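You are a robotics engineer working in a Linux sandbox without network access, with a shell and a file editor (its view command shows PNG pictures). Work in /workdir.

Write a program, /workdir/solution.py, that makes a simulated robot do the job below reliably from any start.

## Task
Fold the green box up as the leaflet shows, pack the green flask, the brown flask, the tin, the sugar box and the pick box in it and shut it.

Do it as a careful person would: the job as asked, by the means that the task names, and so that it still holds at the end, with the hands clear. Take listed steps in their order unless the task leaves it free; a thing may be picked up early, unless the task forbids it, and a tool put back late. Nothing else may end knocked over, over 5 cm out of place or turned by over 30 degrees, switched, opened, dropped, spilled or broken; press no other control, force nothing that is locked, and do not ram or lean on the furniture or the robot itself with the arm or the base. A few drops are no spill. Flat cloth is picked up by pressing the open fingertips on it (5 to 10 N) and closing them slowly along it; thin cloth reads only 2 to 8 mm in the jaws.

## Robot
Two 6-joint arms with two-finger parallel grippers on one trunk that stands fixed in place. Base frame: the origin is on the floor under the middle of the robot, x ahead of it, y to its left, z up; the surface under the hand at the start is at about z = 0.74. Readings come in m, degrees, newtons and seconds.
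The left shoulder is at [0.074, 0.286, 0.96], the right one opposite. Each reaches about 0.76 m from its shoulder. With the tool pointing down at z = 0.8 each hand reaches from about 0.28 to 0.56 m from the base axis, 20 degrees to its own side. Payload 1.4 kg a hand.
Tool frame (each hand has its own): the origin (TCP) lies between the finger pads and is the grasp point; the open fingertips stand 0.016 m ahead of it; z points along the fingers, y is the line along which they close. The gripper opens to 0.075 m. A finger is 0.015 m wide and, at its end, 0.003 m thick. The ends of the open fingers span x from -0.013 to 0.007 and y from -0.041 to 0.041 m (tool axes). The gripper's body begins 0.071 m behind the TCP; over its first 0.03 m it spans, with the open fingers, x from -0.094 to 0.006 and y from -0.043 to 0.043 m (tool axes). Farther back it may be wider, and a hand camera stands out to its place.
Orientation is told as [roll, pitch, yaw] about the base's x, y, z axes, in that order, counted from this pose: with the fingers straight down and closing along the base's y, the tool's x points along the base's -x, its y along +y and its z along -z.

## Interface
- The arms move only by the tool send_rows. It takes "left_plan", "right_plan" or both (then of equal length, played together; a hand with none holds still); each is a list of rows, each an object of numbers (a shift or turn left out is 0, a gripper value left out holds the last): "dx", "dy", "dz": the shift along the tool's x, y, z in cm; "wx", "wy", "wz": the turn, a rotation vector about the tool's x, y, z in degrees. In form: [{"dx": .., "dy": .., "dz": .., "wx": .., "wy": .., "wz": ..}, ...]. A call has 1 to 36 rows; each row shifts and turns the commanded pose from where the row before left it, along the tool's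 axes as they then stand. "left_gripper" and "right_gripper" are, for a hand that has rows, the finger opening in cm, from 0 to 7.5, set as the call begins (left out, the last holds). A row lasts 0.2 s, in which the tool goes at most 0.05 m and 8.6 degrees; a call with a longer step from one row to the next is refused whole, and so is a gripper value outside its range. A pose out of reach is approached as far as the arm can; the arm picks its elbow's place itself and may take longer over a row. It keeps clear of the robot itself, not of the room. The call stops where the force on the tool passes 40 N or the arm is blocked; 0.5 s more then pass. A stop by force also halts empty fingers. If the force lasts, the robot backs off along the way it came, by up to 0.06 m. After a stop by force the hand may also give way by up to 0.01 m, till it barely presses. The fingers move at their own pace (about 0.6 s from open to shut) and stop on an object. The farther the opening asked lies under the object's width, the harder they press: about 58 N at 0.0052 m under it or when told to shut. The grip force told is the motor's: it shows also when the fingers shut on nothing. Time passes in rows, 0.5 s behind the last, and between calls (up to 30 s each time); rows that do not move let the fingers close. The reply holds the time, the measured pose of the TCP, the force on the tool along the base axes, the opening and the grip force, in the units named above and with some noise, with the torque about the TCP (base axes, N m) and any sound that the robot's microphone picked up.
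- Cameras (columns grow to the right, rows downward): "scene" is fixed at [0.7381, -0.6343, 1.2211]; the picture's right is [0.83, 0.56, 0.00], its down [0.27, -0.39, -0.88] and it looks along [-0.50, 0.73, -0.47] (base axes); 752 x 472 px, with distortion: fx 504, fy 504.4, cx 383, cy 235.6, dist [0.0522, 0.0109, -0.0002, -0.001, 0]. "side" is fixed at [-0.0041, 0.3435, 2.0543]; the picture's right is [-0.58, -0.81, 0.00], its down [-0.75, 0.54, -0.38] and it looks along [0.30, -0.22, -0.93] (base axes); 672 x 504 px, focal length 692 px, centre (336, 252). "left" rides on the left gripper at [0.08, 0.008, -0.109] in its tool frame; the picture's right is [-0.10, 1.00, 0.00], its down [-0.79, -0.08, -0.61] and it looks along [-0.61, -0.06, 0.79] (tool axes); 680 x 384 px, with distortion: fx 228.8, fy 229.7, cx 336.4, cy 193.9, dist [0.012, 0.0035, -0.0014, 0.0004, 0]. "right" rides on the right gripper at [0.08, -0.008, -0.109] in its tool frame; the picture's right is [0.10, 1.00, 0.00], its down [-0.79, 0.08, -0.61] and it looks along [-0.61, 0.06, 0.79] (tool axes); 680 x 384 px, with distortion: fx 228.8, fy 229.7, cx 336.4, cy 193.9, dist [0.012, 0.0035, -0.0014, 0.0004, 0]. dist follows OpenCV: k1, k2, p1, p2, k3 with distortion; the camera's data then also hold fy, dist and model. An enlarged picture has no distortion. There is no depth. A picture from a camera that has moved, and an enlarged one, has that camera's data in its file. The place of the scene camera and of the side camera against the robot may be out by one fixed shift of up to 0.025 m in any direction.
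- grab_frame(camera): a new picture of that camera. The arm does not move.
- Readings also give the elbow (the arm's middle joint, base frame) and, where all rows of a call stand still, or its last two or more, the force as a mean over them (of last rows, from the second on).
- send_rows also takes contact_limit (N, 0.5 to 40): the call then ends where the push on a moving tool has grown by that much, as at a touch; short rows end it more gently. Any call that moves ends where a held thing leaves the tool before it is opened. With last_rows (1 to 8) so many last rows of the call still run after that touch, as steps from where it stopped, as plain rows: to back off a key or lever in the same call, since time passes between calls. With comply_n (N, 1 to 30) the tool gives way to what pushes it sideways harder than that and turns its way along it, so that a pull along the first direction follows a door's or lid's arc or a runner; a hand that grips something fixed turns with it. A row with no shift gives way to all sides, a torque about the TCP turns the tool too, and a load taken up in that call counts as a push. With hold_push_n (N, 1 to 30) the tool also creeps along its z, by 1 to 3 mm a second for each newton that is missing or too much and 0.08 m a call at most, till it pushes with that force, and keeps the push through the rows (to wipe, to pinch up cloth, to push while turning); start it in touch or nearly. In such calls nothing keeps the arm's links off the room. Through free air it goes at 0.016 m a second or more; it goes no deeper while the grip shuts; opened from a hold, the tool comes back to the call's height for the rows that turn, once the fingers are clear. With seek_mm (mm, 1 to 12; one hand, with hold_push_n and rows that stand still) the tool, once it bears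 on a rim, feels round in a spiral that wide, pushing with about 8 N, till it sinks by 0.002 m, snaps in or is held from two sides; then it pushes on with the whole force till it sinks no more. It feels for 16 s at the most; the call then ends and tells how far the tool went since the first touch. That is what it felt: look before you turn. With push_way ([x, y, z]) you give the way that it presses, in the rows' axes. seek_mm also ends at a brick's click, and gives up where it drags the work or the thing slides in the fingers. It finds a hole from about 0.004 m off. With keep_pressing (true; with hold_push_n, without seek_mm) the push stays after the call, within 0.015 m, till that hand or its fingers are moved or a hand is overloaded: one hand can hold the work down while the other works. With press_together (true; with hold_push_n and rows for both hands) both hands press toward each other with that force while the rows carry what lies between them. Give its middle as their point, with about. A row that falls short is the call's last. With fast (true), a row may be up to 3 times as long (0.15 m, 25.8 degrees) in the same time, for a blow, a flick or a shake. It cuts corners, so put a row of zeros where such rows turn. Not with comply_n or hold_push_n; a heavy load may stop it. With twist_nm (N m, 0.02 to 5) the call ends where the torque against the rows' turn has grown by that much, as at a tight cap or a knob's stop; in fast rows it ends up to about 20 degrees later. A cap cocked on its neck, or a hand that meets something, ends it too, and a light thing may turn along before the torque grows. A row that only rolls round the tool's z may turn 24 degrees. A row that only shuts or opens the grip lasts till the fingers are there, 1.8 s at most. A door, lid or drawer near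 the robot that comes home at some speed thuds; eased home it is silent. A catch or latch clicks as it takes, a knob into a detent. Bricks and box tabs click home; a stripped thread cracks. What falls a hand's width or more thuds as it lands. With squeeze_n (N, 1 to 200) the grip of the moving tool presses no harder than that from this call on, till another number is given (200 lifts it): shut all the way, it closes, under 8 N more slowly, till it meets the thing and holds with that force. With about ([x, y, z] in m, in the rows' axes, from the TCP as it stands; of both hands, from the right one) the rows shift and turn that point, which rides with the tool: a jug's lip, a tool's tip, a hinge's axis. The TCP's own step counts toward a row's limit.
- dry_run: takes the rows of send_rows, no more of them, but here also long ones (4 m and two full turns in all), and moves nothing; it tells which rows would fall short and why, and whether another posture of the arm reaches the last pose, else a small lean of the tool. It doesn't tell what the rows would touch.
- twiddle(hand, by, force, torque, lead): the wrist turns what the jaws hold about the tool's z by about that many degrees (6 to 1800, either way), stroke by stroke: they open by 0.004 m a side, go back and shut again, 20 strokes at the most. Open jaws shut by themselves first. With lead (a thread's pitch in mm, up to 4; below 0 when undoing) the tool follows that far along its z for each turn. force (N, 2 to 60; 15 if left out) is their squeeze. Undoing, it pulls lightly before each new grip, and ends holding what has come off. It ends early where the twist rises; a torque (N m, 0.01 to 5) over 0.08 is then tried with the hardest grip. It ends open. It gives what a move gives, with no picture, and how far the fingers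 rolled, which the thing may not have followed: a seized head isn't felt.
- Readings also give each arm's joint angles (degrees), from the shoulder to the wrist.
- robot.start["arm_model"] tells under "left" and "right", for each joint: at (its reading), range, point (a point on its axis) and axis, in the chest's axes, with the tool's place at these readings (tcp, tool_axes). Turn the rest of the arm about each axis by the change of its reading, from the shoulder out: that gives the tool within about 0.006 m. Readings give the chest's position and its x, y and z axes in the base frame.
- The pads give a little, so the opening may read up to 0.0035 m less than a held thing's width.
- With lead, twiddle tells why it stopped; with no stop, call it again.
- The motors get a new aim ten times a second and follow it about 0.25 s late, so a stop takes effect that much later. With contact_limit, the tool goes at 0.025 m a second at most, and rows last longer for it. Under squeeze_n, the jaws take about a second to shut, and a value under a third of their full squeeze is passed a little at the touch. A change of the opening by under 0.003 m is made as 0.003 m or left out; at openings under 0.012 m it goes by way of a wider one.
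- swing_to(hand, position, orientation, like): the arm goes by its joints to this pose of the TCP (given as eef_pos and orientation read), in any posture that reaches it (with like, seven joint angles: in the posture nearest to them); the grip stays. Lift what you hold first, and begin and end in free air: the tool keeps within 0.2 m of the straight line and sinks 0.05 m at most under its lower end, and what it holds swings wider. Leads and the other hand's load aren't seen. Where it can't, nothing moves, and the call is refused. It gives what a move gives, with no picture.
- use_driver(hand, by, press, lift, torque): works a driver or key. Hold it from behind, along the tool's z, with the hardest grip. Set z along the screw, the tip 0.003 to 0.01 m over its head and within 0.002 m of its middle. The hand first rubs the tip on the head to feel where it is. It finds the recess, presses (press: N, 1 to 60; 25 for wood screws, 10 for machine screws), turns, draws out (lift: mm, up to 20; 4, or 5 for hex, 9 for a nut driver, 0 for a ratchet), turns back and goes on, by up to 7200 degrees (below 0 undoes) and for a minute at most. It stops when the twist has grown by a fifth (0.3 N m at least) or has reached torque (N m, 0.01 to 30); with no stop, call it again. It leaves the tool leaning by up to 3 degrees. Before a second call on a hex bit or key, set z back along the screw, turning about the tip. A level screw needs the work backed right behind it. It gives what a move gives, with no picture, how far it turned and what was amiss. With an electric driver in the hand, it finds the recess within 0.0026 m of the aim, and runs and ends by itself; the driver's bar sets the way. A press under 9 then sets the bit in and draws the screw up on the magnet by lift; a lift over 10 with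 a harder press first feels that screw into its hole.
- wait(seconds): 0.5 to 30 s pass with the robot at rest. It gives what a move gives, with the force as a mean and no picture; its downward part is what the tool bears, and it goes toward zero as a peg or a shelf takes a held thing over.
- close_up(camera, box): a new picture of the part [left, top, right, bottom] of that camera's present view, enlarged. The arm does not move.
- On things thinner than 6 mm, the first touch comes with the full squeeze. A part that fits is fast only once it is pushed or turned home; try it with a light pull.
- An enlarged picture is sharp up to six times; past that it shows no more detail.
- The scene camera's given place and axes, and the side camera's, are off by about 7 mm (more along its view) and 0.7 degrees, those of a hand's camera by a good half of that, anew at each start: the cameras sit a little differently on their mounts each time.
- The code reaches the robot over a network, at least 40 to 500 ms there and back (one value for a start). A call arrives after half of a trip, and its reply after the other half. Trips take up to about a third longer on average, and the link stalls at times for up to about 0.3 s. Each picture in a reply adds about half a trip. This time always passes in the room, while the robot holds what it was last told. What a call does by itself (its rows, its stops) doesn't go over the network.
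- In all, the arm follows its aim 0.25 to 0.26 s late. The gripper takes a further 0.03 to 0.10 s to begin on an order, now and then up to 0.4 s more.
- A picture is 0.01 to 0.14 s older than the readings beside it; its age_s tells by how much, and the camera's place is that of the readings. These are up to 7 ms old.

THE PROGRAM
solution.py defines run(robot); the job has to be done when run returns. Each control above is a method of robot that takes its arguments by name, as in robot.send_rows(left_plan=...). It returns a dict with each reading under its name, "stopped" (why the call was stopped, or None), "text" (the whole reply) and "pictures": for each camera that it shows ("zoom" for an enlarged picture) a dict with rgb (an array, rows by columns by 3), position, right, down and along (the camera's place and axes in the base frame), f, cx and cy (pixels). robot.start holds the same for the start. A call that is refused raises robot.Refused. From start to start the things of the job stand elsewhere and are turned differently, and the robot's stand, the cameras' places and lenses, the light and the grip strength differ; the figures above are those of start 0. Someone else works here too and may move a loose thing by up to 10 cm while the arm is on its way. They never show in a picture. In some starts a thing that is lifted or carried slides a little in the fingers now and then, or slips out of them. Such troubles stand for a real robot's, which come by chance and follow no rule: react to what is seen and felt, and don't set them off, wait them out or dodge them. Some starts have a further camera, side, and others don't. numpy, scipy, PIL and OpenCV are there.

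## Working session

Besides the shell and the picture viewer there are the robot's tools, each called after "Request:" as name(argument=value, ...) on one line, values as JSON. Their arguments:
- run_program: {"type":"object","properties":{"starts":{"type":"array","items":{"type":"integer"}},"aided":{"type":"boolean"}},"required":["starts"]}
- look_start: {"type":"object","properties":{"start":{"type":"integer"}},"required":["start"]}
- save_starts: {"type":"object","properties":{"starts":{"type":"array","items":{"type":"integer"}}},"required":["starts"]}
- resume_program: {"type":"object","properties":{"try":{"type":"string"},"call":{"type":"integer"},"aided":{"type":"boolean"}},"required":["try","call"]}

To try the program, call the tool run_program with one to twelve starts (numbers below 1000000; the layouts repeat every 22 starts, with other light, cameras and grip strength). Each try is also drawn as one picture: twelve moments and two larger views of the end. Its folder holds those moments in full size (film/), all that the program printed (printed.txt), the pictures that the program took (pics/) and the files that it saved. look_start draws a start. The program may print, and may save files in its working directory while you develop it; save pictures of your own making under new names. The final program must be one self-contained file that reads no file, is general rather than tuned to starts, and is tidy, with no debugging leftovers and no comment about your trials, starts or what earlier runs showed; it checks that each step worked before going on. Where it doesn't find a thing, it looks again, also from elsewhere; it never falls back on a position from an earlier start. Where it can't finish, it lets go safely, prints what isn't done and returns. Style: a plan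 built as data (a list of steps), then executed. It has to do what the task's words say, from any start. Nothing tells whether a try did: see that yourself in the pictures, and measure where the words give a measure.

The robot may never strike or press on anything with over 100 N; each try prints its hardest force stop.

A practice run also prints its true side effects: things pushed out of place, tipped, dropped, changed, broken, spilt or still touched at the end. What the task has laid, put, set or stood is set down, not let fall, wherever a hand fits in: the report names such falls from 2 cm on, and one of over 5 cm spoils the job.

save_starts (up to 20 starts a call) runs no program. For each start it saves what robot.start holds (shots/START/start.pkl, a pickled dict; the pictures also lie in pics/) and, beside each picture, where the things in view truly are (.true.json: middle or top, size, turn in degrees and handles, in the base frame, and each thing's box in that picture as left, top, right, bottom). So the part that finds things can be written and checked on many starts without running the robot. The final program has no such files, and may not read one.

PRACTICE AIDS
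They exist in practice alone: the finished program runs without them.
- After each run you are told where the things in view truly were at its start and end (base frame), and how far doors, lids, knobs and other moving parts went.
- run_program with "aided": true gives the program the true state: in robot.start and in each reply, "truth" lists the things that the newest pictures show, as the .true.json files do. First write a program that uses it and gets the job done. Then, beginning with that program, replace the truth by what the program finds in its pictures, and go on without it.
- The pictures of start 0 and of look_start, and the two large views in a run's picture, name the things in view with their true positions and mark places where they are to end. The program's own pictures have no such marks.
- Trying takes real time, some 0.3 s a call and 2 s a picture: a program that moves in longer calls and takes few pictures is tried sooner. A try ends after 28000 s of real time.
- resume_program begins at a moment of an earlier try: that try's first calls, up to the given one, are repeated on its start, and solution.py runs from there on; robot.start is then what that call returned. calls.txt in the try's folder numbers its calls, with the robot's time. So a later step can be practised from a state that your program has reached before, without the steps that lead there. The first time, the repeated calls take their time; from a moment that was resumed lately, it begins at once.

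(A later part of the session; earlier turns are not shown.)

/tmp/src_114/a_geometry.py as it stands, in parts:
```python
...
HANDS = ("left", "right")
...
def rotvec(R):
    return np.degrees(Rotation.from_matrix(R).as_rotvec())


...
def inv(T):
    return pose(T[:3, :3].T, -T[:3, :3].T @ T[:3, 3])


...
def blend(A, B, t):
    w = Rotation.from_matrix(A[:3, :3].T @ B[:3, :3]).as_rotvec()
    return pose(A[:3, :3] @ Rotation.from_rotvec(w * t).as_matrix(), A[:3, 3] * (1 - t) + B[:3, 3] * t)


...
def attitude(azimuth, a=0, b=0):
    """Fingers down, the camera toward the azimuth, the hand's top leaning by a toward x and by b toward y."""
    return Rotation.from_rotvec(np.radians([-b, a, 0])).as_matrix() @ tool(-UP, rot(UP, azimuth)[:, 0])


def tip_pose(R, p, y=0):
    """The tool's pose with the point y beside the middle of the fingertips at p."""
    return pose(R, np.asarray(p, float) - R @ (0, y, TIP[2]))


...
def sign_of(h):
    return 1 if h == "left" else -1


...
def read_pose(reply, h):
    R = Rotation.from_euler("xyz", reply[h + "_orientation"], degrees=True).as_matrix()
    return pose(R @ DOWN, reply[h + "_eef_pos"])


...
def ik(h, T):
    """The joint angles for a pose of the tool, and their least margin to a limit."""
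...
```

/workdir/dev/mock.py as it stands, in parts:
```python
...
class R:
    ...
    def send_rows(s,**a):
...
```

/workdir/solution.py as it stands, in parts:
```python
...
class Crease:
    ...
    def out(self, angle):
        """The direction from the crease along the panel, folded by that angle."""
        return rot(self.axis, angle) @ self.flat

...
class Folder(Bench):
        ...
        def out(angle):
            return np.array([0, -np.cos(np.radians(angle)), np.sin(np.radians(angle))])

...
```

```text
truly, at the end (base frame, m): green box middle [0.37, 0.354, 0.742], turned -180.0 degrees; green flask middle [0.439, -0.24, 0.758], turned 103.0 degrees; green box inside top [0.37, 0.353, 0.743], turned -180.0 degrees; brown flask middle [0.513, -0.224, 0.758], turned 103.0 degrees; tin middle [0.316, -0.313, 0.757], turned 103.0 degrees; sugar box middle [0.296, -0.225, 0.758], turned 103.0 degrees; pick box middle [0.372, -0.255, 0.757], turned 103.0 degrees; green box right side middle [0.237, 0.353, 0.742], turned to 0.0 degrees (shut 90.0, open 0.0); green box right back ear middle [0.238, 0.246, 0.742], turned to 0.0 degrees (shut 90.0, open 0.0); green box right front ear middle [0.236, 0.461, 0.742], turned to 0.0 degrees (shut 90.0, open 0.0); green box back wall middle [0.371, 0.246, 0.742], turned to -0.0 degrees (shut 90.0, open 0.0); green box front wall middle [0.369, 0.463, 0.742], turned to 0.0 degrees (shut 90.0, open 0.0); green box right lid wing middle [0.25, 0.139, 0.742], turned to 0.1 degrees (shut 90.0, open 0.0); green box wall top middle [0.369, 0.492, 0.742], turned to -0.0 degrees (shut 90.0, open 0.0); green box inner wall middle [0.369, 0.522, 0.742], turned to -0.0 degrees (shut 90.0, open 0.0); green box lid middle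 [0.372, 0.143, 0.741], turned to 0.0 degrees (shut 90.0, open 0.0)
truly, parts that move: green box right lid wing turns from 90 (shut) to 0 (open) degrees: 0 at the start, 0 to 0.1 on the way, 0.1 at the end; green box lid turns from 90 (shut) to 0 (open) degrees: 0 at the start, 0 to 0 on the way, 0 at the end; green box right back ear turns from 90 (shut) to 0 (open) degrees: 0 at the start, 0 to 0 on the way, 0 at the end; green box back wall turns from 90 (shut) to 0 (open) degrees: -0 at the start, -0 to -0 on the way, -0 at the end; green box lid flap turns from 90 (shut) to 0 (open) degrees: 0 at the start, 0 to 0 on the way, 0 at the end; green box right side turns from 90 (shut) to 0 (open) degrees: 0 at the start, 0 to 0.1 on the way, 0 at the end; green box left lid wing turns from 90 (shut) to 0 (open) degrees: 0 at the start, 0 to 0.1 on the way, 0.1 at the end; green box left back ear turns from 90 (shut) to 0 (open) degrees: 0 at the start, -25.8 to 0 on the way, -10 at the end
as the arm can: row 9 (row 9: the arm would meet the robot's body; short by 0.011 m and 2.0 degrees)
Backing off: left hand out of reach, approached as far as the arm can: row 3 (row 3: the arm would meet the robot's body; short by 0.006 m and 1.0 degrees)
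Trying to fold the near side up: left hand out of reach, approached as far as the arm can: row 1 (row 1: the arm would meet the robot's body; short by 0.011 m and 3.0 degrees)
Backing off: left hand out of reach, approached as far as the arm can: row 3 (row 3: the arm would meet the robot's body; short by 0.008 m and 2.0 degrees)
Trying to fold the near side up: left hand out of reach, approached as far as the arm can: row 1 (row 1: the arm would meet the robot's body; short by 0.012 m and 3.0 degrees)
Backing off: left hand out of reach, approached as far as the arm can: row 3 (row 3: the arm would meet the robot's body; short by 0.006 m and 2.0 degrees)
Trying to fold the near side up: left hand out of reach, approached as far as the arm can: row 1 (row 1: the arm would meet the robot's body; short by 0.012 m and 3.0 degrees)
Backing off: left hand out of reach, approached as far as the arm can: row 3 (row 3: the arm would meet the robot's body; short by 0.006 m and 2.0 degrees)
Trying to fold the near side up: left hand out of reach, approached as far as the arm can: row 1 (row 1: the arm would meet the robot's body; short by 0.012 m and 3.0 degrees)
Backing off: left hand out of reach, approached as far as the arm can: row 3 (row 3: the arm would meet the robot's body; short by 0.007 m and 2.0 degrees)
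Trying to fold the near side up: left hand out of reach, approached as far as the arm can: row 1 (row 1: the arm would meet the robot's body; short by 0.011 m and 3.0 degrees)
Not done: fold the near side up; lift the edge of the inner wall; turn the far front ear in; turn the near front ear in; turn the near back ear in; turn the far back ear in; crease the top of the front wall; bend the inner wall over; roll the front wall in and lock it; press the near back ear square; press the far back ear square; fold the far wing in; fold the near wing in; fold the flap in; fold the back wall up; raise the lid; pack the green flask; pack the brown flask; pack the tin; pack the sugar box; pack the pick box; see that all the goods lie in the box; shut the lid
Backing off: left hand out of reach, approached as far as the arm can: row 3 (row 3: the arm would meet the robot's body; short by 0.006 m and 2.0 degrees)

start 1045: the program ran to its end; ended at 1740 s after 676 calls; force stops 0; side effects: none; picture: runs/114_start1045/film.png
truly, at the start (base frame, m): green box middle [0.406, 0.259, 0.741], turned -178.0 degrees; green flask middle [0.309, -0.268, 0.758], turned 1.0 degrees; green box inside top [0.406, 0.257, 0.743], turned -178.0 degrees; brown flask middle [0.31, -0.344, 0.758], turned 1.0 degrees; tin middle [0.263, -0.133, 0.757], turned 1.0 degrees; sugar box middle [0.353, -0.132, 0.758], turned 1.0 degrees; pick box middle [0.309, -0.199, 0.757], turned 1.0 degrees; green box right lid wing middle [0.29, 0.041, 0.741], turned to 0.0 degrees (shut 90.0, open 0.0); green box right back ear middle [0.276, 0.148, 0.741], turned to 0.0 degrees (shut 90.0, open 0.0); kit goods board middle [0.31, -0.237, 0.744], turned 1.0 degrees; green box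 lid middle [0.412, 0.048, 0.741], turned to 0.0 degrees (shut 90.0, open 0.0); green box back wall middle [0.409, 0.151, 0.741], turned to -0.0 degrees (shut 90.0, open 0.0); green box right side middle [0.273, 0.255, 0.741], turned to 0.0 degrees (shut 90.0, open 0.0); green box lid flap middle [0.415, -0.051, 0.741], turned to 0.0 degrees (shut 90.0, open 0.0); green box left lid wing middle [0.535, 0.048, 0.741], turned to 0.0 degrees (shut 90.0, open 0.0); green box left back ear middle [0.542, 0.156, 0.741], turned to 0.0 degrees (shut 90.0, open 0.0)
truly, at the end (base frame, m): green box middle [0.444, 0.282, 0.741], turned 179.0 degrees; green flask middle [0.511, 0.283, 0.753], turned -91.0 degrees; green box inside top [0.444, 0.281, 0.743], turned 179.0 degrees; brown flask middle [0.462, 0.285, 0.753], turned -90.0 degrees; tin middle [0.418, 0.258, 0.752], turned -59.0 degrees; sugar box middle [0.412, 0.319, 0.753], turned -92.0 degrees; pick box middle [0.371, 0.284, 0.752], turned -92.0 degrees; green box right front ear middle [0.369, 0.363, 0.768], turned to 89.6 degrees (shut 90.0, open 0.0); kit goods board middle [0.31, -0.237, 0.744], turned 1.0 degrees; green box wall top middle [0.446, 0.361, 0.794], turned to 92.3 degrees (shut 90.0, open 0.0); green box front wall middle [0.446, 0.364, 0.768], turned to 89.5 degrees (shut 90.0, open 0.0); green box lid flap middle [0.446, 0.353, 0.772], turned to 87.4 degrees (shut 90.0, open 0.0); green box inner wall middle [0.446, 0.357, 0.768], turned to 86.9 degrees (shut 90.0, open 0.0); green box right lid wing middle [0.342, 0.281, 0.774], turned to 90.0 degrees (shut 90.0, open 0.0); green box right side middle [0.338, 0.285, 0.768], turned to 89.7 degrees (shut 90.0, open 0.0); green box lid middle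 [0.444, 0.276, 0.794], turned to 92.3 degrees (shut 90.0, open 0.0)
truly, parts that move: green box right lid wing turns from 90 (shut) to 0 (open) degrees: 0 at the start, 0 to 152.3 on the way, 90 at the end; green box right back ear turns from 90 (shut) to 0 (open) degrees: 0 at the start, -24.8 to 165.8 on the way, 91.5 at the end; green box lid turns from 90 (shut) to 0 (open) degrees: 0 at the start, -0.8 to 92.3 on the way, 92.3 at the end; green box back wall turns from 90 (shut) to 0 (open) degrees: -0 at the start, -0.3 to 90.6 on the way, 87.8 at the end; green box right side turns from 90 (shut) to 0 (open) degrees: 0 at the start, 0 to 146 on the way, 89.7 at the end; green box lid flap turns from 90 (shut) to 0 (open) degrees: 0 at the start, -0.1 to 121.7 on the way, 87.4 at the end; green box left lid wing turns from 90 (shut) to 0 (open) degrees: 0 at the start, -0.1 to 148.6 on the way, 88.1 at the end; green box left back ear turns from 90 (shut) to 0 (open) degrees: 0 at the start, -13.5 to 162.7 on the way, 95.1 at the end
Trying to fold the far wing in: the far wing panel slips from the fingers
Trying to pack the tin: right hand out of reach, approached as far as the arm can: row 4 (row 4: the arm would meet the robot's body; short by 0.007 m and 1.0 degrees)
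Trying to pack the tin: right hand out of reach, approached as far as the arm can: row 1 (row 1: the arm would meet the robot's body; short by 0.009 m and 2.0 degrees)
```

```bash
cd /workdir && cat src/e_hands* && sed -n 1,246p src/a_geometry.py
```

```text
# ---------------------------------------------------------------- moving the hands

# A stretch of a hand's path: the pose at its end (None to stay), the force that the fingers are to exert
# there, the speed, whether the joints take the shortest way, the rows of rest after it, and where the force bears.
Way = namedtuple("Way", "pose force speed free rest at", defaults=(None, np.zeros(3), .1, False, 0, TIP))


class Hands:
    """Moves the hands along true poses, making up for the friction and the give of the joints."""

    def __init__(self, robot):
        self.robot, self.reply, self.clicks, self.carried = robot, robot.start, 0, None
        self.arm = {h: Arm(h) for h in HANDS}
        self.sent, self.aim, self.lead, self.load = {}, {}, {}, {}
        for h in HANDS:
            self.resync(h)

    def resync(self, h):
        self.sent[h], self.aim[h] = read_pose(self.reply, h), self.joints(h)
        self.lead[h], self.load[h] = np.zeros(6), np.r_[0, 0, 0, TIP]

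    def joints(self, h):
        return ik(h, read_pose(self.reply, h))[0]

    def now(self, h):
        return self.arm[h].true_pose(self.joints(h))

    def goal(self, h):
        return self.arm[h].true_pose(self.aim[h])

    def width(self, h):
        return self.reply[h + "_gripper_width"]

    def felt(self, h):
        """The force that the fingers exert, as the give of the joints tells it."""
        q = self.joints(h)
        T, points, axes = chain(h, q)
        trail, sag = friction(h, q, self.load[h])
        give = ik(h, self.sent[h])[0] - q - self.lead[h] * trail + sag
        yielding = np.degrees(np.cross(axes, apply(T, self.load[h][3:]) - points) / STIFFNESS[:, None])
        return np.linalg.lstsq(yielding / trail[:, None], give / trail, rcond=None)[0]

    def command(self, h, q, load, rate=0):
        """The pose to ask for so that the joints come to q under that load."""
        trail, sag = friction(h, q, load)
        q = q + self.lead[h] * trail - sag + strain(h, q, load) + LATER * rate
        return fk(h, np.clip(q, LIMITS[:, 0] + .3, LIMITS[:, 1] - .3))

    def track(self, h, ways):
        """The joint angles and the load for each row along the ways."""
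        rows, last = [(self.aim[h], self.load[h])], self.goal(h)
        for way in ways:
            to, (q0, load0) = last if way.pose is None else way.pose, rows[-1]
            if way.free:
                q1, margin = self.arm[h].joints_for(to)
                count = int(np.abs((q1 - q0) / [4, 4, 5, 6, 6, 8]).max()) + 1
                part = [(q, margin) for q in np.linspace(q0, q1, count + 1)[1:]]
            else:
                distance, angle = apart(last, to)
                count = int(max(distance / way.speed, angle / 35, np.linalg.norm(way.force - load0[:3]) / 35) / .2) + 1
                part = [self.arm[h].joints_for(blend(last, to, (k + 1) / count)) for k in range(count)]
            if min(margin for _, margin in part) < -4:
                raise Trouble(f"the {h} hand does not reach so far")
            rows += [(q, load0 + (np.r_[way.force, way.at] - load0) * (k + 1) / count) for k, (q, _) in enumerate(part)]
            rows += rows[-1:] * way.rest
            last = to
        return rows[1:]

    def go(self, ways, widths=None, **options):
        """Moves each hand along its list of ways, both at once, and sets the given openings."""
        tracks = {h: self.track(h, ways[h]) for h in ways}
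        count = max(map(len, tracks.values()))
        poses = {h: [] for h in tracks}
        for h, rows in tracks.items():
            rows = rows + rows[-1:] * (count + 1 - len(rows))
            for (q, load), (after, _) in zip(rows, rows[1:]):
                self.lead[h] = np.clip(self.lead[h] + 6 * (q - self.aim[h]), -1, 1)
                self.aim[h], self.load[h] = q, load
                poses[h].append(self.command(h, q, load, (after - q) / .2))
        options.update({h + "_gripper": float(np.clip(w * 100, 0, 7.5)) for h, w in (widths or {}).items()})
        self.send(poses, options)

    def send(self, poses, options):
        rows, last = [], self.sent
        for row in zip(*poses.values()):
            row = dict(zip(poses, row))
            count = int(max(max(np.divide(apart(last[h], row[h]), (.048, 8.4))) for h in row)) + 1
            rows += [{h: blend(last[h], row[h], (k + 1) / count) for h in row} for k in range(count)]
            last = row
        for first in range(0, len(rows), 36):
            part = rows[first:first + 36]
            steps = {h: [inv(a[h]) @ b[h] for a, b in zip([self.sent] + part, part)] for h in poses}
            reply = self.robot.send_rows(**options, **{h + "_plan": [
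                dict(zip(("dx", "dy", "dz", "wx", "wy", "wz"), map(float, [*D[:3, 3] * 100, *rotvec(D[:3, :3])])))
                for D in steps[h]] for h in steps})
            self.sent = {**self.sent, **part[-1]}
            self.take(reply)
            stop = self.reply["stopped"]
            if stop and "left the tool" in stop and not self.carried:
                done = first + int(re.search(r"row (\d+)", stop).group(1)) - 1
                rest = {h: [row.get(h, self.sent[h]) for row in rows[done:]] for h in HANDS}
                self.sent = {h: read_pose(self.reply, h) for h in HANDS}
                return self.send({h: [blend(self.sent[h], rest[h][0], t) for t in (.3, .6)] + rest[h] for h in HANDS}, options)
            why = stop or next((line for line in self.reply["text"].splitlines() if "out of reach" in line), None)
            if why:
                for h in HANDS if stop else poses:
                    self.resync(h)
                raise Trouble(why)

    def take(self, reply):
        self.reply = reply
        self.clicks += str(reply.get("heard")).count("click")

    def anchor(self, h):
        """Sets the robot's own aim, which a stop may have shifted, to the pose last sent."""
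        T = self.sent[h]
        orientation = Rotation.from_matrix(T[:3, :3] @ DOWN).as_euler("xyz", degrees=True)
        self.take(self.robot.swing_to(hand=h, position=T[:3, 3].tolist(), orientation=orientation.tolist(),
                                      like=list(self.reply[h + "_joint angles"])))

    def dwell(self, seconds):
        self.take(self.robot.wait(seconds=seconds))

    def settle(self, h):
        """Works off what the friction has left of the way."""
        if apart(self.now(h), self.goal(h))[0] > .03:
            self.resync(h)
            self.anchor(h)
            raise Trouble(f"the {h} hand is held up")
        for _ in range(2):
            if apart(self.now(h), self.goal(h))[0] > .0025:
                short = self.aim[h] - self.joints(h)
                more = self.lead[h] + short / friction(h, self.aim[h], self.load[h])[0]
                turned = np.where(short * self.lead[h] > 0, more, np.sign(short) * .75)
                self.lead[h] = np.where(np.abs(short) < .1, self.lead[h], turned)
                self.send({h: [self.command(h, self.aim[h], self.load[h])] * 2}, {})

    def eased(self, h, T):
        """T, leaning about the fingertips toward the shoulder as far as the arm needs."""
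        tip = apply(T, TIP)
        for lean in range(0, 60, 2):
            leaning = tip_pose(rot(np.cross(tip - foot(h), UP), lean) @ T[:3, :3], tip)
            q = self.arm[h].joints_for(leaning)[0]
            if q[2] > 38 and q[3] < 84:
                break
        return leaning

    def over(self, h, T, height):
        """The ways up from where the hand is, across at that height over the table, and down to T."""
        def high(T):
            return self.eased(h, shifted(T, UP * max(0, TABLE + height - apply(T, TIP)[2])))
        return [Way(), Way(high(self.goal(h))), Way(high(T), free=True), Way(T, speed=.08)]


"""Folds the green mailer box, packs the five goods in it and shuts it.

The left hand folds and packs; the right hand holds the blank, passes the goods over and
pushes the lid. Both arms are calibrated against the flat blank with their own cameras.
Lengths are in m, angles in degrees and forces in N unless a comment says otherwise.
"""
import functools
import itertools
import re
from collections import namedtuple

import cv2
import numpy as np
from scipy import ndimage
from scipy.optimize import least_squares
from scipy.spatial.transform import Rotation

HANDS = ("left", "right")
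TABLE = 0.74
UP = np.array([0, 0, 1.])
TIP = np.array([0, 0, .016])          # the fingertips in the tool's frame
DOWN = np.diag([-1., 1., -1.])        # the tool's axes at orientation 0, 0, 0


class Trouble(Exception):
    """Something did not go as meant; the step is begun anew."""


# ---------------------------------------------------------------- poses

def unit(v):
    return np.asarray(v, float) / (np.linalg.norm(v) + 1e-12)


def rot(axis, angle):
    return cv2.Rodrigues(unit(axis) * np.radians(angle))[0]


def rotvec(R):
    return np.degrees(Rotation.from_matrix(R).as_rotvec())


def pose(R=np.eye(3), p=(0, 0, 0)):
    T = np.eye(4)
    T[:3, :3], T[:3, 3] = R, p
    return T


def planar(x, y, z, yaw=0):
    return pose(rot(UP, yaw), (x, y, z))


def yaw_of(T):
    return np.degrees(np.arctan2(T[1, 0] - T[0, 1], T[0, 0] + T[1, 1]))


def inv(T):
    return pose(T[:3, :3].T, -T[:3, :3].T @ T[:3, 3])


def apply(T, p):
    return np.asarray(p, float) @ T[:3, :3].T + T[:3, 3]


def shifted(T, d):
    return pose(p=d) @ T


def hinged(axis, angle, at):
    R = rot(axis, angle)
    return pose(R, at - R @ at)


def nudge(T, d):
    """T after a shift d[:3] and a turn d[3:] (radians) along its own axes."""
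    return T @ pose(Rotation.from_rotvec(d[3:]).as_matrix(), d[:3])


def blend(A, B, t):
    w = Rotation.from_matrix(A[:3, :3].T @ B[:3, :3]).as_rotvec()
    return pose(A[:3, :3] @ Rotation.from_rotvec(w * t).as_matrix(), A[:3, 3] * (1 - t) + B[:3, 3] * t)


def apart(A, B):
    """The distance and the angle between two poses."""
    D = inv(A) @ B
    return np.linalg.norm(D[:3, 3]), np.linalg.norm(rotvec(D[:3, :3]))


def tool(z, x):
    z = unit(z)
    x = unit(x - z * np.dot(x, z))
    return np.column_stack([x, np.cross(z, x), z])


def attitude(azimuth, a=0, b=0):
    """Fingers down, the camera toward the azimuth, the hand's top leaning by a toward x and by b toward y."""
    return Rotation.from_rotvec(np.radians([-b, a, 0])).as_matrix() @ tool(-UP, rot(UP, azimuth)[:, 0])


def tip_pose(R, p, y=0):
    """The tool's pose with the point y beside the middle of the fingertips at p."""
    return pose(R, np.asarray(p, float) - R @ (0, y, TIP[2]))


# ---------------------------------------------------------------- arms

LIMITS = np.array([[-148, 173], [-88, 118], [2, 175], [-88, 88], [2, 178], [-118, 118.]])
STIFFNESS = np.array([80, 80, 80, 10, 10, 10])      # N m per radian
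SAG = np.array([0, .09, .13, .35, .7, 0])           # unread give, degrees per N m
LATER = np.array([0, 0, 0, .09, .09, .09])          # s by which the wrist lags the big joints


def sign_of(h):
    return 1 if h == "left" else -1


def foot(h):
    return np.array([.06, .3 * sign_of(h), .96])


def read_pose(reply, h):
    R = Rotation.from_euler("xyz", reply[h + "_orientation"], degrees=True).as_matrix()
    return pose(R @ DOWN, reply[h + "_eef_pos"])


def chain(h, q):
    """The tool's pose at the joint angles q, and a point on and the direction of each joint's axis."""
    s = sign_of(h)
    points = foot(h) + [[0, 0, 0], [.02, 0, 0], [.02, 0, .264], [-.04, 0, .509], [-.04, 0, .583], [-.04, 0, .583]]
    axes = np.array([[0, 0, -s], [0, 1, 0], [0, 1, 0], [0, 1, 0], [-s, 0, 0], [0, 1, 0.]])
    M, P, A = np.eye(4), [], []
    for p, a, angle in zip(points, axes, q):
        P.append(apply(M, p))
        A.append(M[:3, :3] @ a)
        M = M @ hinged(a, angle, p)
    return M @ pose(tool((0, -s, 0), (1, 0, 0)), (.064, .1337 * s, 1.543)), np.array(P), np.array(A)


def fk(h, q):
    return chain(h, q)[0]


def ik(h, T):
    """The joint angles for a pose of the tool, and their least margin to a limit."""
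    s, x, z = sign_of(h), T[:3, 0], T[:3, 2]
    wrist = T[:3, 3] - .044 * x - .1663 * z - foot(h)
    out = unit(wrist * [1, 1, 0])
    pitch = np.arctan2(z @ out, z[2])
    pitch += 2 * np.pi * (pitch < -1)
    r, height = wrist @ out - .02 - .074 * np.sin(pitch), wrist[2] - .074 * np.cos(pitch)
    upper, fore, d = .264, np.hypot(.06, .245), np.hypot(r, height)
    bend = np.arccos(np.clip((d * d - upper ** 2 - fore ** 2) / (2 * upper * fore), -1, 1))
    q2 = np.arctan2(r, height) - np.arctan2(fore * np.sin(bend), upper + fore * np.cos(bend))
    q3 = bend + np.arctan2(.06, .245)
    q5 = np.arccos(np.clip(-s * z @ np.cross(UP, out), -1, 1))
    across = np.cos(pitch) * out - np.sin(pitch) * UP
    q6 = np.arctan2(-s * np.cross(across, x) @ z, across @ x)
    q = np.degrees([-s * np.arctan2(out[1], out[0]), q2, q3, pitch - q2 - q3, q5, q6])
    return q, min((q - LIMITS[:, 0]).min(), (LIMITS[:, 1] - q).min(), (upper + fore - d) * 1000)


def weight(h, q):
    """The torque of the arm's own weight on each joint."""
    T, P, A = chain(h, q)
    links = list(zip((1.5, 1, .5, .9), [*(P[1:4] + P[2:5]) / 2, P[4] + T[:3, 2] * .05]))
    torques = [sum(A[j] @ np.cross(at - P[j], -9.81 * mass * UP) for mass, at in links[j - 1:]) for j in range(1, 5)]
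    return np.array([0, *torques, 0])


def strain(h, q, load):
    """How far the joints' aim must lie beyond q to exert load: a force (base axes) and its place (tool axes)."""
    T, P, A = chain(h, q)
    return np.degrees(np.cross(A, apply(T, load[3:]) - P) @ load[:3] / STIFFNESS)


def friction(h, q, load):
    """By how much each joint trails its aim, and by how much it sags."""
    own = weight(h, q)
    net = own - np.radians(strain(h, q, load)) * STIFFNESS
    return [.35, .15, .15, .7, .65, .6] + np.abs(net) * [.15, .15, .19, 1, 1, 0], own * [0, .03, .06, 0, 0, 0]


def camera_mount(h):
    s = sign_of(h)
    return pose(tool((-.61, -.06 * s, .79), (-.0977 * s, .9952, 0)), (.08, .008 * s, -.109))


class Arm:
    """Where a hand truly is for given joint readings, as learnt from its camera's views.

    The offsets of the joints, of the arm's foot and of the camera's mount are fitted; what they
    leave over is kept as a smooth function of the joint angles.
    """
    PRIOR = np.r_[2, 2, 2, 5, 2, 2, 20, 20, 12, .4, .4, 4, 4, 4, .5, .5, .5]      # degrees and mm
    SPREAD = np.array([5, 2, 1.5, .2, .2, .2])
    NOISE = np.array([.8, .8, .8, .2, .2, .2])

    def __init__(self, h):
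        self.h, self.x, self.seen, self.rest = h, np.zeros(17), [], None

    @staticmethod
    def likeness(A, B):
        return np.exp(-.5 * (((A[:, None] - B[None]) / [35, 25, 25, 50, 70, 200]) ** 2).sum(-1))

    def rigid(self, q, x):
        base = pose(p=foot(self.h) - .04 * UP)
        return nudge(base, np.r_[x[6:9] / 1000, np.radians(x[9:11]), 0]) @ inv(base) @ fk(self.h, q + x[:6])

    def mount(self, x=None):
        x = self.x if x is None else x
        return nudge(camera_mount(self.h), np.r_[x[11:14] / 1000, np.radians(x[14:])])

    def true_pose(self, q):
        T = self.rigid(q + weight(self.h, q) * SAG, self.x)
        if self.rest is None:
            return T
        d = (self.likeness(q[None], self.rest[0]) @ self.rest[1])[0]
        return pose(Rotation.from_rotvec(np.radians(d[3:])).as_matrix() @ T[:3, :3], T[:3, 3] + d[:3] / 1000)

    def joints_for(self, T):
        aim = T
        for _ in range(4):
            q = ik(self.h, aim)[0]
            true, read = self.true_pose(q), fk(self.h, q)
            aim = pose(T[:3, :3] @ true[:3, :3].T @ read[:3, :3], read[:3, 3] + T[:3, 3] - true[:3, 3])
        return ik(self.h, aim)

    def learn(self, q, camera):
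        self.seen.append((q, q + weight(self.h, q) * SAG, camera))
        Q = np.array([s[0] for s in self.seen])
        spreads = [self.likeness(Q, Q) * s ** 2 + np.eye(len(Q)) * n ** 2 for s, n in zip(self.SPREAD, self.NOISE)]
        whiten = [np.linalg.inv(np.linalg.cholesky(K)) for K in spreads]

        def errors(x):
            pairs = [(C @ inv(self.mount(x)), self.rigid(sagged, x)) for _, sagged, C in self.seen]
            return np.array([np.r_[(A - B)[:3, 3] * 1000, rotvec(A[:3, :3] @ B[:3, :3].T)] for A, B in pairs]).T

        def misfit(x):
            return np.concatenate([W @ e for W, e in zip(whiten, errors(x))] + [x / self.PRIOR])

        self.x = least_squares(misfit, self.x, max_nfev=3).x
        left_over = zip(self.SPREAD, spreads, errors(self.x))
        self.rest = Q, np.column_stack([s ** 2 * np.linalg.solve(K, e) for s, K, e in left_over])
```

```bash
cd /workdir && ls runs/114_start1036 && tail -32 runs/114_start1036/calls.txt | cut -c1-260; cat dev/rig.py | head -75
```

```text
calls.txt
film
film.png
pics
printed.txt
solution.py
311 722.9 s send_rows
312 724.5 s send_rows
313 729.9 s send_rows
314 730.6 s swing_to
315 731.4 s send_rows
316 733.0 s send_rows
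317 738.6 s send_rows
318 738.7 s grab_frame
319 739.7 s send_rows
320 740.5 s send_rows
321 742.0 s send_rows
322 747.5 s send_rows
323 748.2 s swing_to
324 749.0 s send_rows
325 750.4 s send_rows
326 756.0 s send_rows
327 756.1 s grab_frame
328 757.1 s send_rows
329 757.9 s send_rows
330 759.5 s send_rows
331 764.9 s send_rows
332 765.6 s swing_to
333 766.4 s send_rows
334 767.6 s send_rows
335 773.4 s send_rows
336 773.4 s grab_frame
337 774.4 s send_rows
338 775.5 s send_rows
339 777.0 s send_rows
340 782.4 s send_rows
341 783.2 s swing_to
342 784.0 s send_rows


# ======== dev rig
import pickle, sys, time, traceback, os
def true_name(n): return n[10:].replace("left", "far").replace("right", "near").replace("lid wing", "wing").replace("lid flap", "flap").replace(" side", "").replace("wall top", "top").replace(" wall", "")
def short(n): return "".join(w[0] for w in n.split()).upper() if " " in n else n
class Proxy:
    def __init__(s, robot): s.r, s.n, s.start, s.Refused, s.truth = robot, 0, robot.start, robot.Refused, robot.start.get("truth", [])
    def __getattr__(s, name):
        def call(**a):
            s.n += 1; r = getattr(s.r, name)(**a); s.truth = r.get("truth", []); return r
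        return call
DROPS = {}
FITS = []
_fit = Sight.fit
def _logged(*a, **k): FITS.append(_fit(*a, **k)); return FITS[-1]
Sight.fit = _logged
_find = find_goods
def find_goods(sight, *a): sight.found = _find(sight, *a); return sight.found
class Rig(Job):
    off = None
    def __init__(s, robot):
        super().__init__(Proxy(robot)); s.told = {}; s.shots = []; s.out = open("trace.txt", "w"); s.tB = None; s.tA = {}; s.tG = {}
    def say(s, *a):
        st = [f for f in traceback.extract_stack() if f.name not in ("say", "send", "take", "go", "work", "travel", "call", "look", "sight", "dwell", "<genexpr>", "<lambda>", "note")]
        print(s.robot.n, st[-1].name, *a, file=s.out, flush=True)
    def truth(s):
        for t in s.robot.truth:
            if t["name"] == "green box": s.tB = planar(*t["centre"][:2], FLOOR, t["yaw"] + 180); s.tilt = t["tilt"]
            elif "now" in t and t["name"].startswith("green box"): s.tA[true_name(t["name"])] = t["now"]
            elif t["name"] in GOODS: s.tG[t["name"]] = t
        new = {k: round(v) for k, v in s.tA.items() if abs(v - s.told.get(k, 0)) > 1.6}; s.told.update(new); box = ""
        if s.off is not None and s.tB is not None:
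            D = inv(s.B) @ s.off @ s.tB; box = "box %.0f %.0f %.0f%s" % (*D[:2, 3] * 1000, yaw_of(D), " t%d" % s.tilt if s.tilt > 1 else "")
        return box + " " + " ".join("%s=%d" % (short(k), v) for k, v in new.items())
    def send(s, poses, options): s.moved = list(poses); return super().send(poses, options)
    def take(s, reply):
        super().take(reply); h = s.moved[0]; I = inv(s.B) if s.B is not None else np.eye(4); at = s.load[h][3:]; p = apply(I @ s.now(h), at); r = lambda v: " ".join("%.0f" % x for x in v)
        s.say(*(["held %.0f" % s.lid_held()] if len(s.packed) == 5 and "right" in s.moved else []), h[0].upper(), r(p * 1000), "e", r((p - apply(I @ s.goal(h), at)) * 1000), "F", r(I[:3, :3] @ s.felt(h)) if not reply["stopped"] else "-", "w%.0f/%.0f" % (s.width(h) * 1000, reply[h + "_gripper_force"]), s.truth(), reply.get("heard") or "", reply["stopped"] or "")
    def spot(s, camera, near, span, *wanted):
        F = super().spot(camera, near, span, *wanted); s.shots[-1].update(near=near, span=span, wanted=wanted); out = []
        for name, X in F.items():
            t = s.tG.get(name); e = "@%.0f,%.0f" % tuple(X[:2, 3] * 1000); g = GOODS[name]; turn = 360 if g.flask else 1 if g.round else 180
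            if t and s.off is not None: D = inv(X) @ s.off @ planar(*t["centre"], t["yaw"]); e = "(%.0f %.0f z%.0f y%.0f)" % (*D[:2, 3] * 1000, (D[2, 3] - g.height / 2) * 1000, (yaw_of(D) + turn / 2) % turn - turn / 2)
            out.append("%s%.0f%s" % (name[0], s.last_sight.found[name][1] * 100, e))
        s.say("SPOT", camera, *out); return F
    def take_up(s, h, name, X, grasp):
        s.say("GRASP", h, name, np.round(apply(inv(s.B), X[:3, 3]) * 1000), "yaw %.0f" % yaw_of(inv(s.B) @ X), "open %.0f gap %.0f" % (grasp.opening * 1000, grasp.gap * 1000), np.round((inv(s.B) @ X @ grasp.take)[:3, 2], 2)); super().take_up(h, name, X, grasp)
    def lay(s, T):
        h, name, X = s.carried
        if h == "left" and DROPS.get(name):
            u, v, yaw = DROPS[name].pop(0); s.carry(s.B @ planar(u, v, 0, 90 + yaw) @ inv(s.slot(name)) @ T); s.let_go(); s.go({h: [Way(rest=4)]}, {h: .07}, squeeze_n=200); raise Trouble("test drop")
        super().lay(T)
    def sight(s, camera):
        si = super().sight(camera); s.truth_text = s.truth(); s.last_sight = si
        s.shots.append(dict(n=s.robot.n, camera=camera, picture={k: v for k, v in si.picture.items() if k != "rgb"}, C=si.C, hands=[(s.now(h), s.width(h)) for h in HANDS], packed=dict(s.packed), carried=s.carried, B=s.B, angles=dict(s.angles), tB=None if s.off is None or s.tB is None else s.off @ s.tB, tA=dict(s.tA), tG=dict(s.tG), off=s.off, by=[f.name for f in traceback.extract_stack()[-5:-1]]))
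        del FITS[:]; return si
    def look(s, h, changed=(), search=False):
        ok = super().look(h, changed, search); fits = FITS; f = next((f for f in fits if f.place is s.B), max(fits, key=lambda f: f.merit)); s.shots[-1].update(changed=changed, search=search)
        s.say("LOOK" if ok else "BADLOOK", "n%d s%.2f c%.2f k%d" % (f.count, f.share, f.cover, len(fits)), *["%s:%.0f~%.1f/%.0f" % (short(n), f.angles[n], f.doubt[n], s.tA.get(n, -99)) for n in changed], "B %.0f %.0f %.0f" % (*s.B[:2, 3] * 1000, yaw_of(s.B)), s.truth(), s.truth_text.split(" ", 4)[-1] if s.off is not None else "")
        return ok
    def learn(s, h, T):
        n = len(s.arm[h].seen); super().learn(h, T); A = s.arm[h]
        s.say("LEARN", h, "fail" if len(A.seen) == n else "%.1fmm %.1fdeg" % tuple(np.multiply(apart(s.last_sight.C, A.seen[-1][2]), (1000, 1))))
    def mark(s, name):
        d = {k: v for k, v in s.__dict__.items() if k not in ("robot", "reply", "shots", "out", "last_sight")}; d["arm"] = {h: a.__dict__ for h, a in s.arm.items()}; d["calls"] = s.robot.n; d["reply"] = {k: v for k, v in s.reply.items() if k != "pictures"}
        pickle.dump(d, open("ck_%s.pkl" % name, "wb")); s.say("CK", name)
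    def restore(s, path):
        d = pickle.load(open(path, "rb"))
        for h, a in d.pop("arm").items(): s.arm[h].__dict__.update(a)
        s.robot.n = d.pop("calls"); s.__dict__.update(d); s.robot.start = {**s.robot.start, "pictures": dict.fromkeys(("scene", "left", "right"))}
def run(robot):
    global RESUME, FIRST, DROPS
    if robot.start["time_s"] < 1 and RESUME: RESUME, FIRST, DROPS = None, 0, {}
    g = Rig(robot); t0 = time.time(); notes = []
```

```bash
cd /workdir; ls dev; head -c 1500 runs/114_start1044/printed.txt; cat dev/mock.py
```

```text
core.py
e1.py
e2.py
e3.py
e4.py
e5.py
e6.py
exp.py
hands.py
job.py
kin.py
lib.py
lib2.py
mk.sh
mock.py
model.py
p1.py
p2.py
p3.py
p4.py
p5.py
plan.py
rig.py
sub.py
t1.py
t10.py
t11.py
t12.py
t2.py
t3.py
t4.py
t5.py
t6.py
t7.py
t8.py
t9.py
v.py
x1.py
x2.py
x3.py
x_drop.py
Trying to fold the near side up: left hand out of reach, approached as far as the arm can: row 9 (row 9: the arm would meet the robot's body; short by 0.011 m and 2.0 degrees)
Backing off: left hand out of reach, approached as far as the arm can: row 3 (row 3: the arm would meet the robot's body; short by 0.006 m and 1.0 degrees)
Trying to fold the near side up: left hand out of reach, approached as far as the arm can: row 1 (row 1: the arm would meet the robot's body; short by 0.011 m and 3.0 degrees)
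Backing off: left hand out of reach, approached as far as the arm can: row 3 (row 3: the arm would meet the robot's body; short by 0.008 m and 2.0 degrees)
Trying to fold the near side up: left hand out of reach, approached as far as the arm can: row 1 (row 1: the arm would meet the robot's body; short by 0.012 m and 3.0 degrees)
Backing off: left hand out of reach, approached as far as the arm can: row 3 (row 3: the arm would meet the robot's body; short by 0.006 m and 2.0 degrees)
Trying to fold the near side up: left hand out of reach, approached as far as the arm can: row 1 (row 1: the arm would meet the robot's body; short by 0.012 m and 3.0 degrees)
Backing off: left hand out of reach, approached as far as the arm can: row 3 (row 3: the arm would meet the robot's body; short by 0.006 m and 2.0 degrees)
Trying to fold the near side up: left hand out of reach, approached as far as the arm can: row 1 (row 1: the arm would meet the robot's body; short by 0.012 m and 3.0 degre"""Ideal robot and ideal eyes, to catch crashes and reach problems: mock.py starts..."""
import sys, os, glob, json, pickle, io, contextlib, time, traceback
ns={}; exec(compile(open('/workdir/solution.py').read(),'solution.py','exec'),ns); globals().update(ns)
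D='/tmp/mock%d'%os.getpid(); os.makedirs(D,exist_ok=True); os.chdir(D); VERB=os.environ.get('V')
class R:
    class Refused(Exception): pass
    def __init__(s,k):
        s.start=pickle.load(open('/workdir/shots/%d/start.pkl'%k,'rb')); s.cmd={h:read_pose(s.start,h) for h in HANDS}; s.r=dict(s.start); s.rows=0; s.low=(9,); s.T={}; s.margin=(99,'')
        for f in glob.glob('/workdir/shots/%d/pics/*.true.json'%k):
            for t in json.load(open(f))['things']: s.T[t['name']]=t
    def send_rows(s,**a):
        s.rows+=len(a.get('left_plan') or a['right_plan']); assert len(a.get('left_plan') or a['right_plan'])<=36
        for h in HANDS:
            for r in a.get(h+'_plan',[]):
                d=[r.get(x,0) for x in('dx','dy','dz','wx','wy','wz')]
                assert np.linalg.norm(d[:3])<=5 and np.linalg.norm(d[3:])<=8.6,d
                s.cmd[h]=nudge(s.cmd[h],np.r_[np.array(d[:3])/100,np.radians(d[3:])]); s.low=min(s.low,(round(s.cmd[h][0,3],3),h,[f.name for f in traceback.extract_stack() if f.name not in('go','work','travel','send','call','send_rows')][-2:])) if s.cmd[h][0,3]<s.low[0] else s.low
            T=fk(h,s.job.aim[h]); s.r[h+'_eef_pos']=list(T[:3,3]); s.r[h+'_orientation']=list(Rotation.from_matrix(T[:3,:3]@DOWN).as_euler('xyz',degrees=True))
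            if h+'_gripper' in a: s.r[h+'_gripper_width']=max(a[h+'_gripper']/100,.009*(a.get('squeeze_n') in (25,30)),.003*(a.get('squeeze_n')==45),s.job.span*(a.get('squeeze_n',99) in (6,12,24)) if hasattr(s.job,'span') else 0)
        return dict(s.r,pictures={},stopped=None,text='',heard='click' if a.get('squeeze_n')==25 else None)
    def swing_to(s,**a): return s.wait(0)
    def wait(s,seconds): return dict(s.r,pictures={},stopped=None,text='')
class M(ns['Rig']):
    def find_flat(s): b=s.robot.r.T['green box']; return planar(*b['centre'][:2],FLOOR,b['yaw']+180)
    def learn(s,h,T): s.travel(h,s.eased(h,T),0,.09); s.arm[h].seen.append(0)
    def look(s,h,changed=(),search=False): return True
    def mark(s,n): pass
    def spot(s,h,near,span,*w):
        F={}
        for name in GOODS:
            t=s.robot.r.T[name]; X=s.B@s.intray[name] if name in s.intray else s.at.get(name,planar(*t['centre'][:2],TABLE+BOARD,t['yaw']))
            if np.abs(X[:2,3]-near[:2]).max()<span+.01: F[name]=X
        s.lying.update(F); return F
    def let_go(s):
        name=s.carried[1]; super().let_go(); X=s.at[name]=s.lying[name]; s.intray.pop(name,0)
        if X[1,3]>.15: s.intray[name]=inv(s.B)@X
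    def shove(s,h,name,X,*a):
        Y=super().shove(h,name,X,*a); print('shove',name,None if Y is None else np.round((Y-X)[:2,3],3))
        if Y is not None:
            s.at[name]=Y
            if name in s.intray: s.intray[name]=inv(s.B)@Y
        return Y
    def take_up(s,h,name,X,grasp):
        s.span=grasp.opening-.009
        if VERB: print(h[0],name[:5],np.round(grasp.take[:3,2],2),round(grasp.opening*1000),round(grasp.gap*1000))
        super().take_up(h,name,X,grasp)
    def __init__(s,robot):
        super().__init__(robot); robot.job=s; s.at={}; s.intray={}
    def track(s,h,ways):
        rows=super().track(h,ways); Q=np.array([r[0] for r in rows]); m=np.minimum(Q-LIMITS[:,0],LIMITS[:,1]-Q); m[:,2]=Q[:,2]-14-10; r=s.robot.r
        if m.min()<r.margin[0]: r.margin=(round(m.min()),h,'J%d'%(m.min(0).argmin()+1),*[f.name for f in traceback.extract_stack() if f.name not in('go','work','travel','track','<dictcomp>')][-2:])
        return rows
ns['Rig']=M
for k in map(int,sys.argv[1:]):
    r=R(k); t0=time.time(); print(k,end=' '); buf=io.StringIO()
    with contextlib.redirect_stdout(buf): ns['run'](r)
    L=buf.getvalue().splitlines(); print(*dict.fromkeys(L[:-1]),L[-1][L[-1].index('calls'):][:9],'rows',r.rows,r.low,r.margin,'cpu %.0f'%(time.time()-t0),sep=' | ')
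```

View /workdir/runs/114_start1036/film.png

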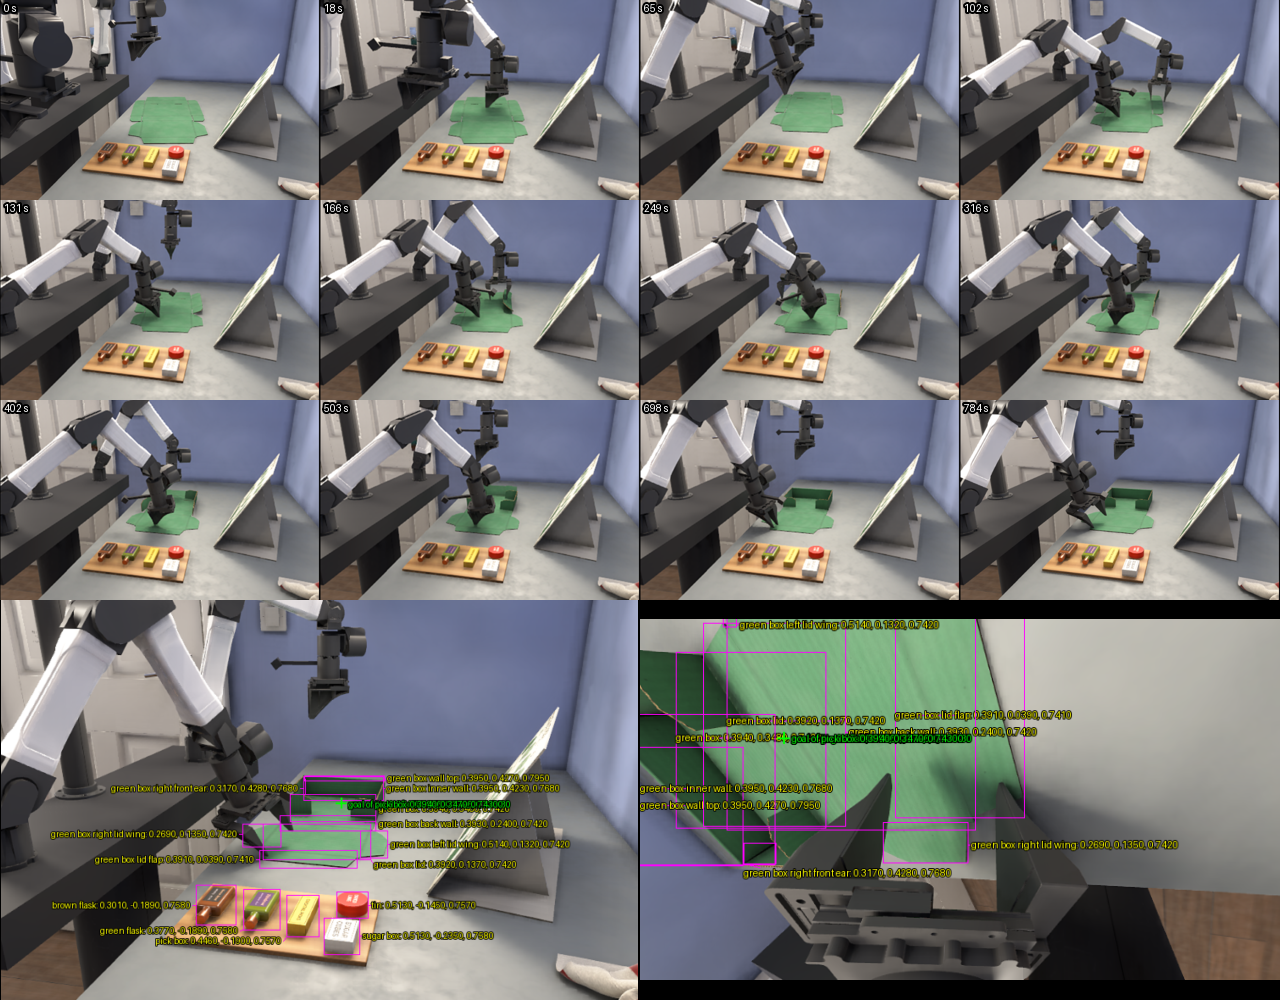

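```bash
cd /workdir && cat src/a_geometry.py > solution.py && cat >> solution.py <<'EOF'
import pickle, time
def row(A, B):
    D = inv(A) @ B
    return dict(zip(("dx", "dy", "dz", "wx", "wy", "wz"), map(float, [*D[:3, 3] * 100, *rotvec(D[:3, :3])])))
def run(robot):
    rng = np.random.default_rng(0); out = []; t0 = time.time()
    for h in HANDS:
        s = sign_of(h)
        T0 = read_pose(robot.start, h)
        safe = tip_pose(attitude(180), (.36, .3 * s, .86))
        n = 14; rows = [row(blend(T0, safe, k / n), blend(T0, safe, (k + 1) / n)) for k in range(n)]
        robot.send_rows(**{h + "_plan": rows})
    for h in HANDS:
        s = sign_of(h); o = "right" if h == "left" else "left"
        safe = tip_pose(attitude(180), (.36, .3 * s, .86))
        away = tip_pose(attitude(180), (.33, -.5 * s, .9)); home = tip_pose(attitude(180), (.36, -.3 * s, .86))
        robot.send_rows(**{o + "_plan": [row(blend(home, away, k / 8), blend(home, away, (k + 1) / 8)) for k in range(8)]})
        k = 0
        while k < 450:
            az = 180 + s * rng.uniform(-150, 150) if rng.random() < .6 else 180 - s * rng.uniform(60, 170)
            R = attitude(az, rng.uniform(-35, 15), rng.uniform(-25, 25))
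            y, z = s * rng.uniform(-.1, .45), rng.uniform(.69, .86)
            A, B = tip_pose(R, (.38, y, z)), tip_pose(R, (.14, y, z))
            if min(ik(h, blend(A, B, t))[1] for t in (0, .3, .6)) < 2: continue
            if min(ik(h, blend(safe, A, t))[1] for t in (.25, .5, .75)) < 2: continue
            try: r = robot.dry_run(**{h + "_plan": [row(safe, A), row(A, B)]})
            except robot.Refused as e: print(e); k += 1; continue
            out.append((h, A, B, r["text"])); k += 1
            if k < 3: print(r["text"][:600], list(r))
        robot.send_rows(**{o + "_plan": [row(blend(away, home, k / 8), blend(away, home, (k + 1) / 8)) for k in range(8)]})
    pickle.dump(out, open("body.pkl", "wb")); print(time.time() - t0)
EOF
python -m py_compile solution.py
```

```text
(no output)
```

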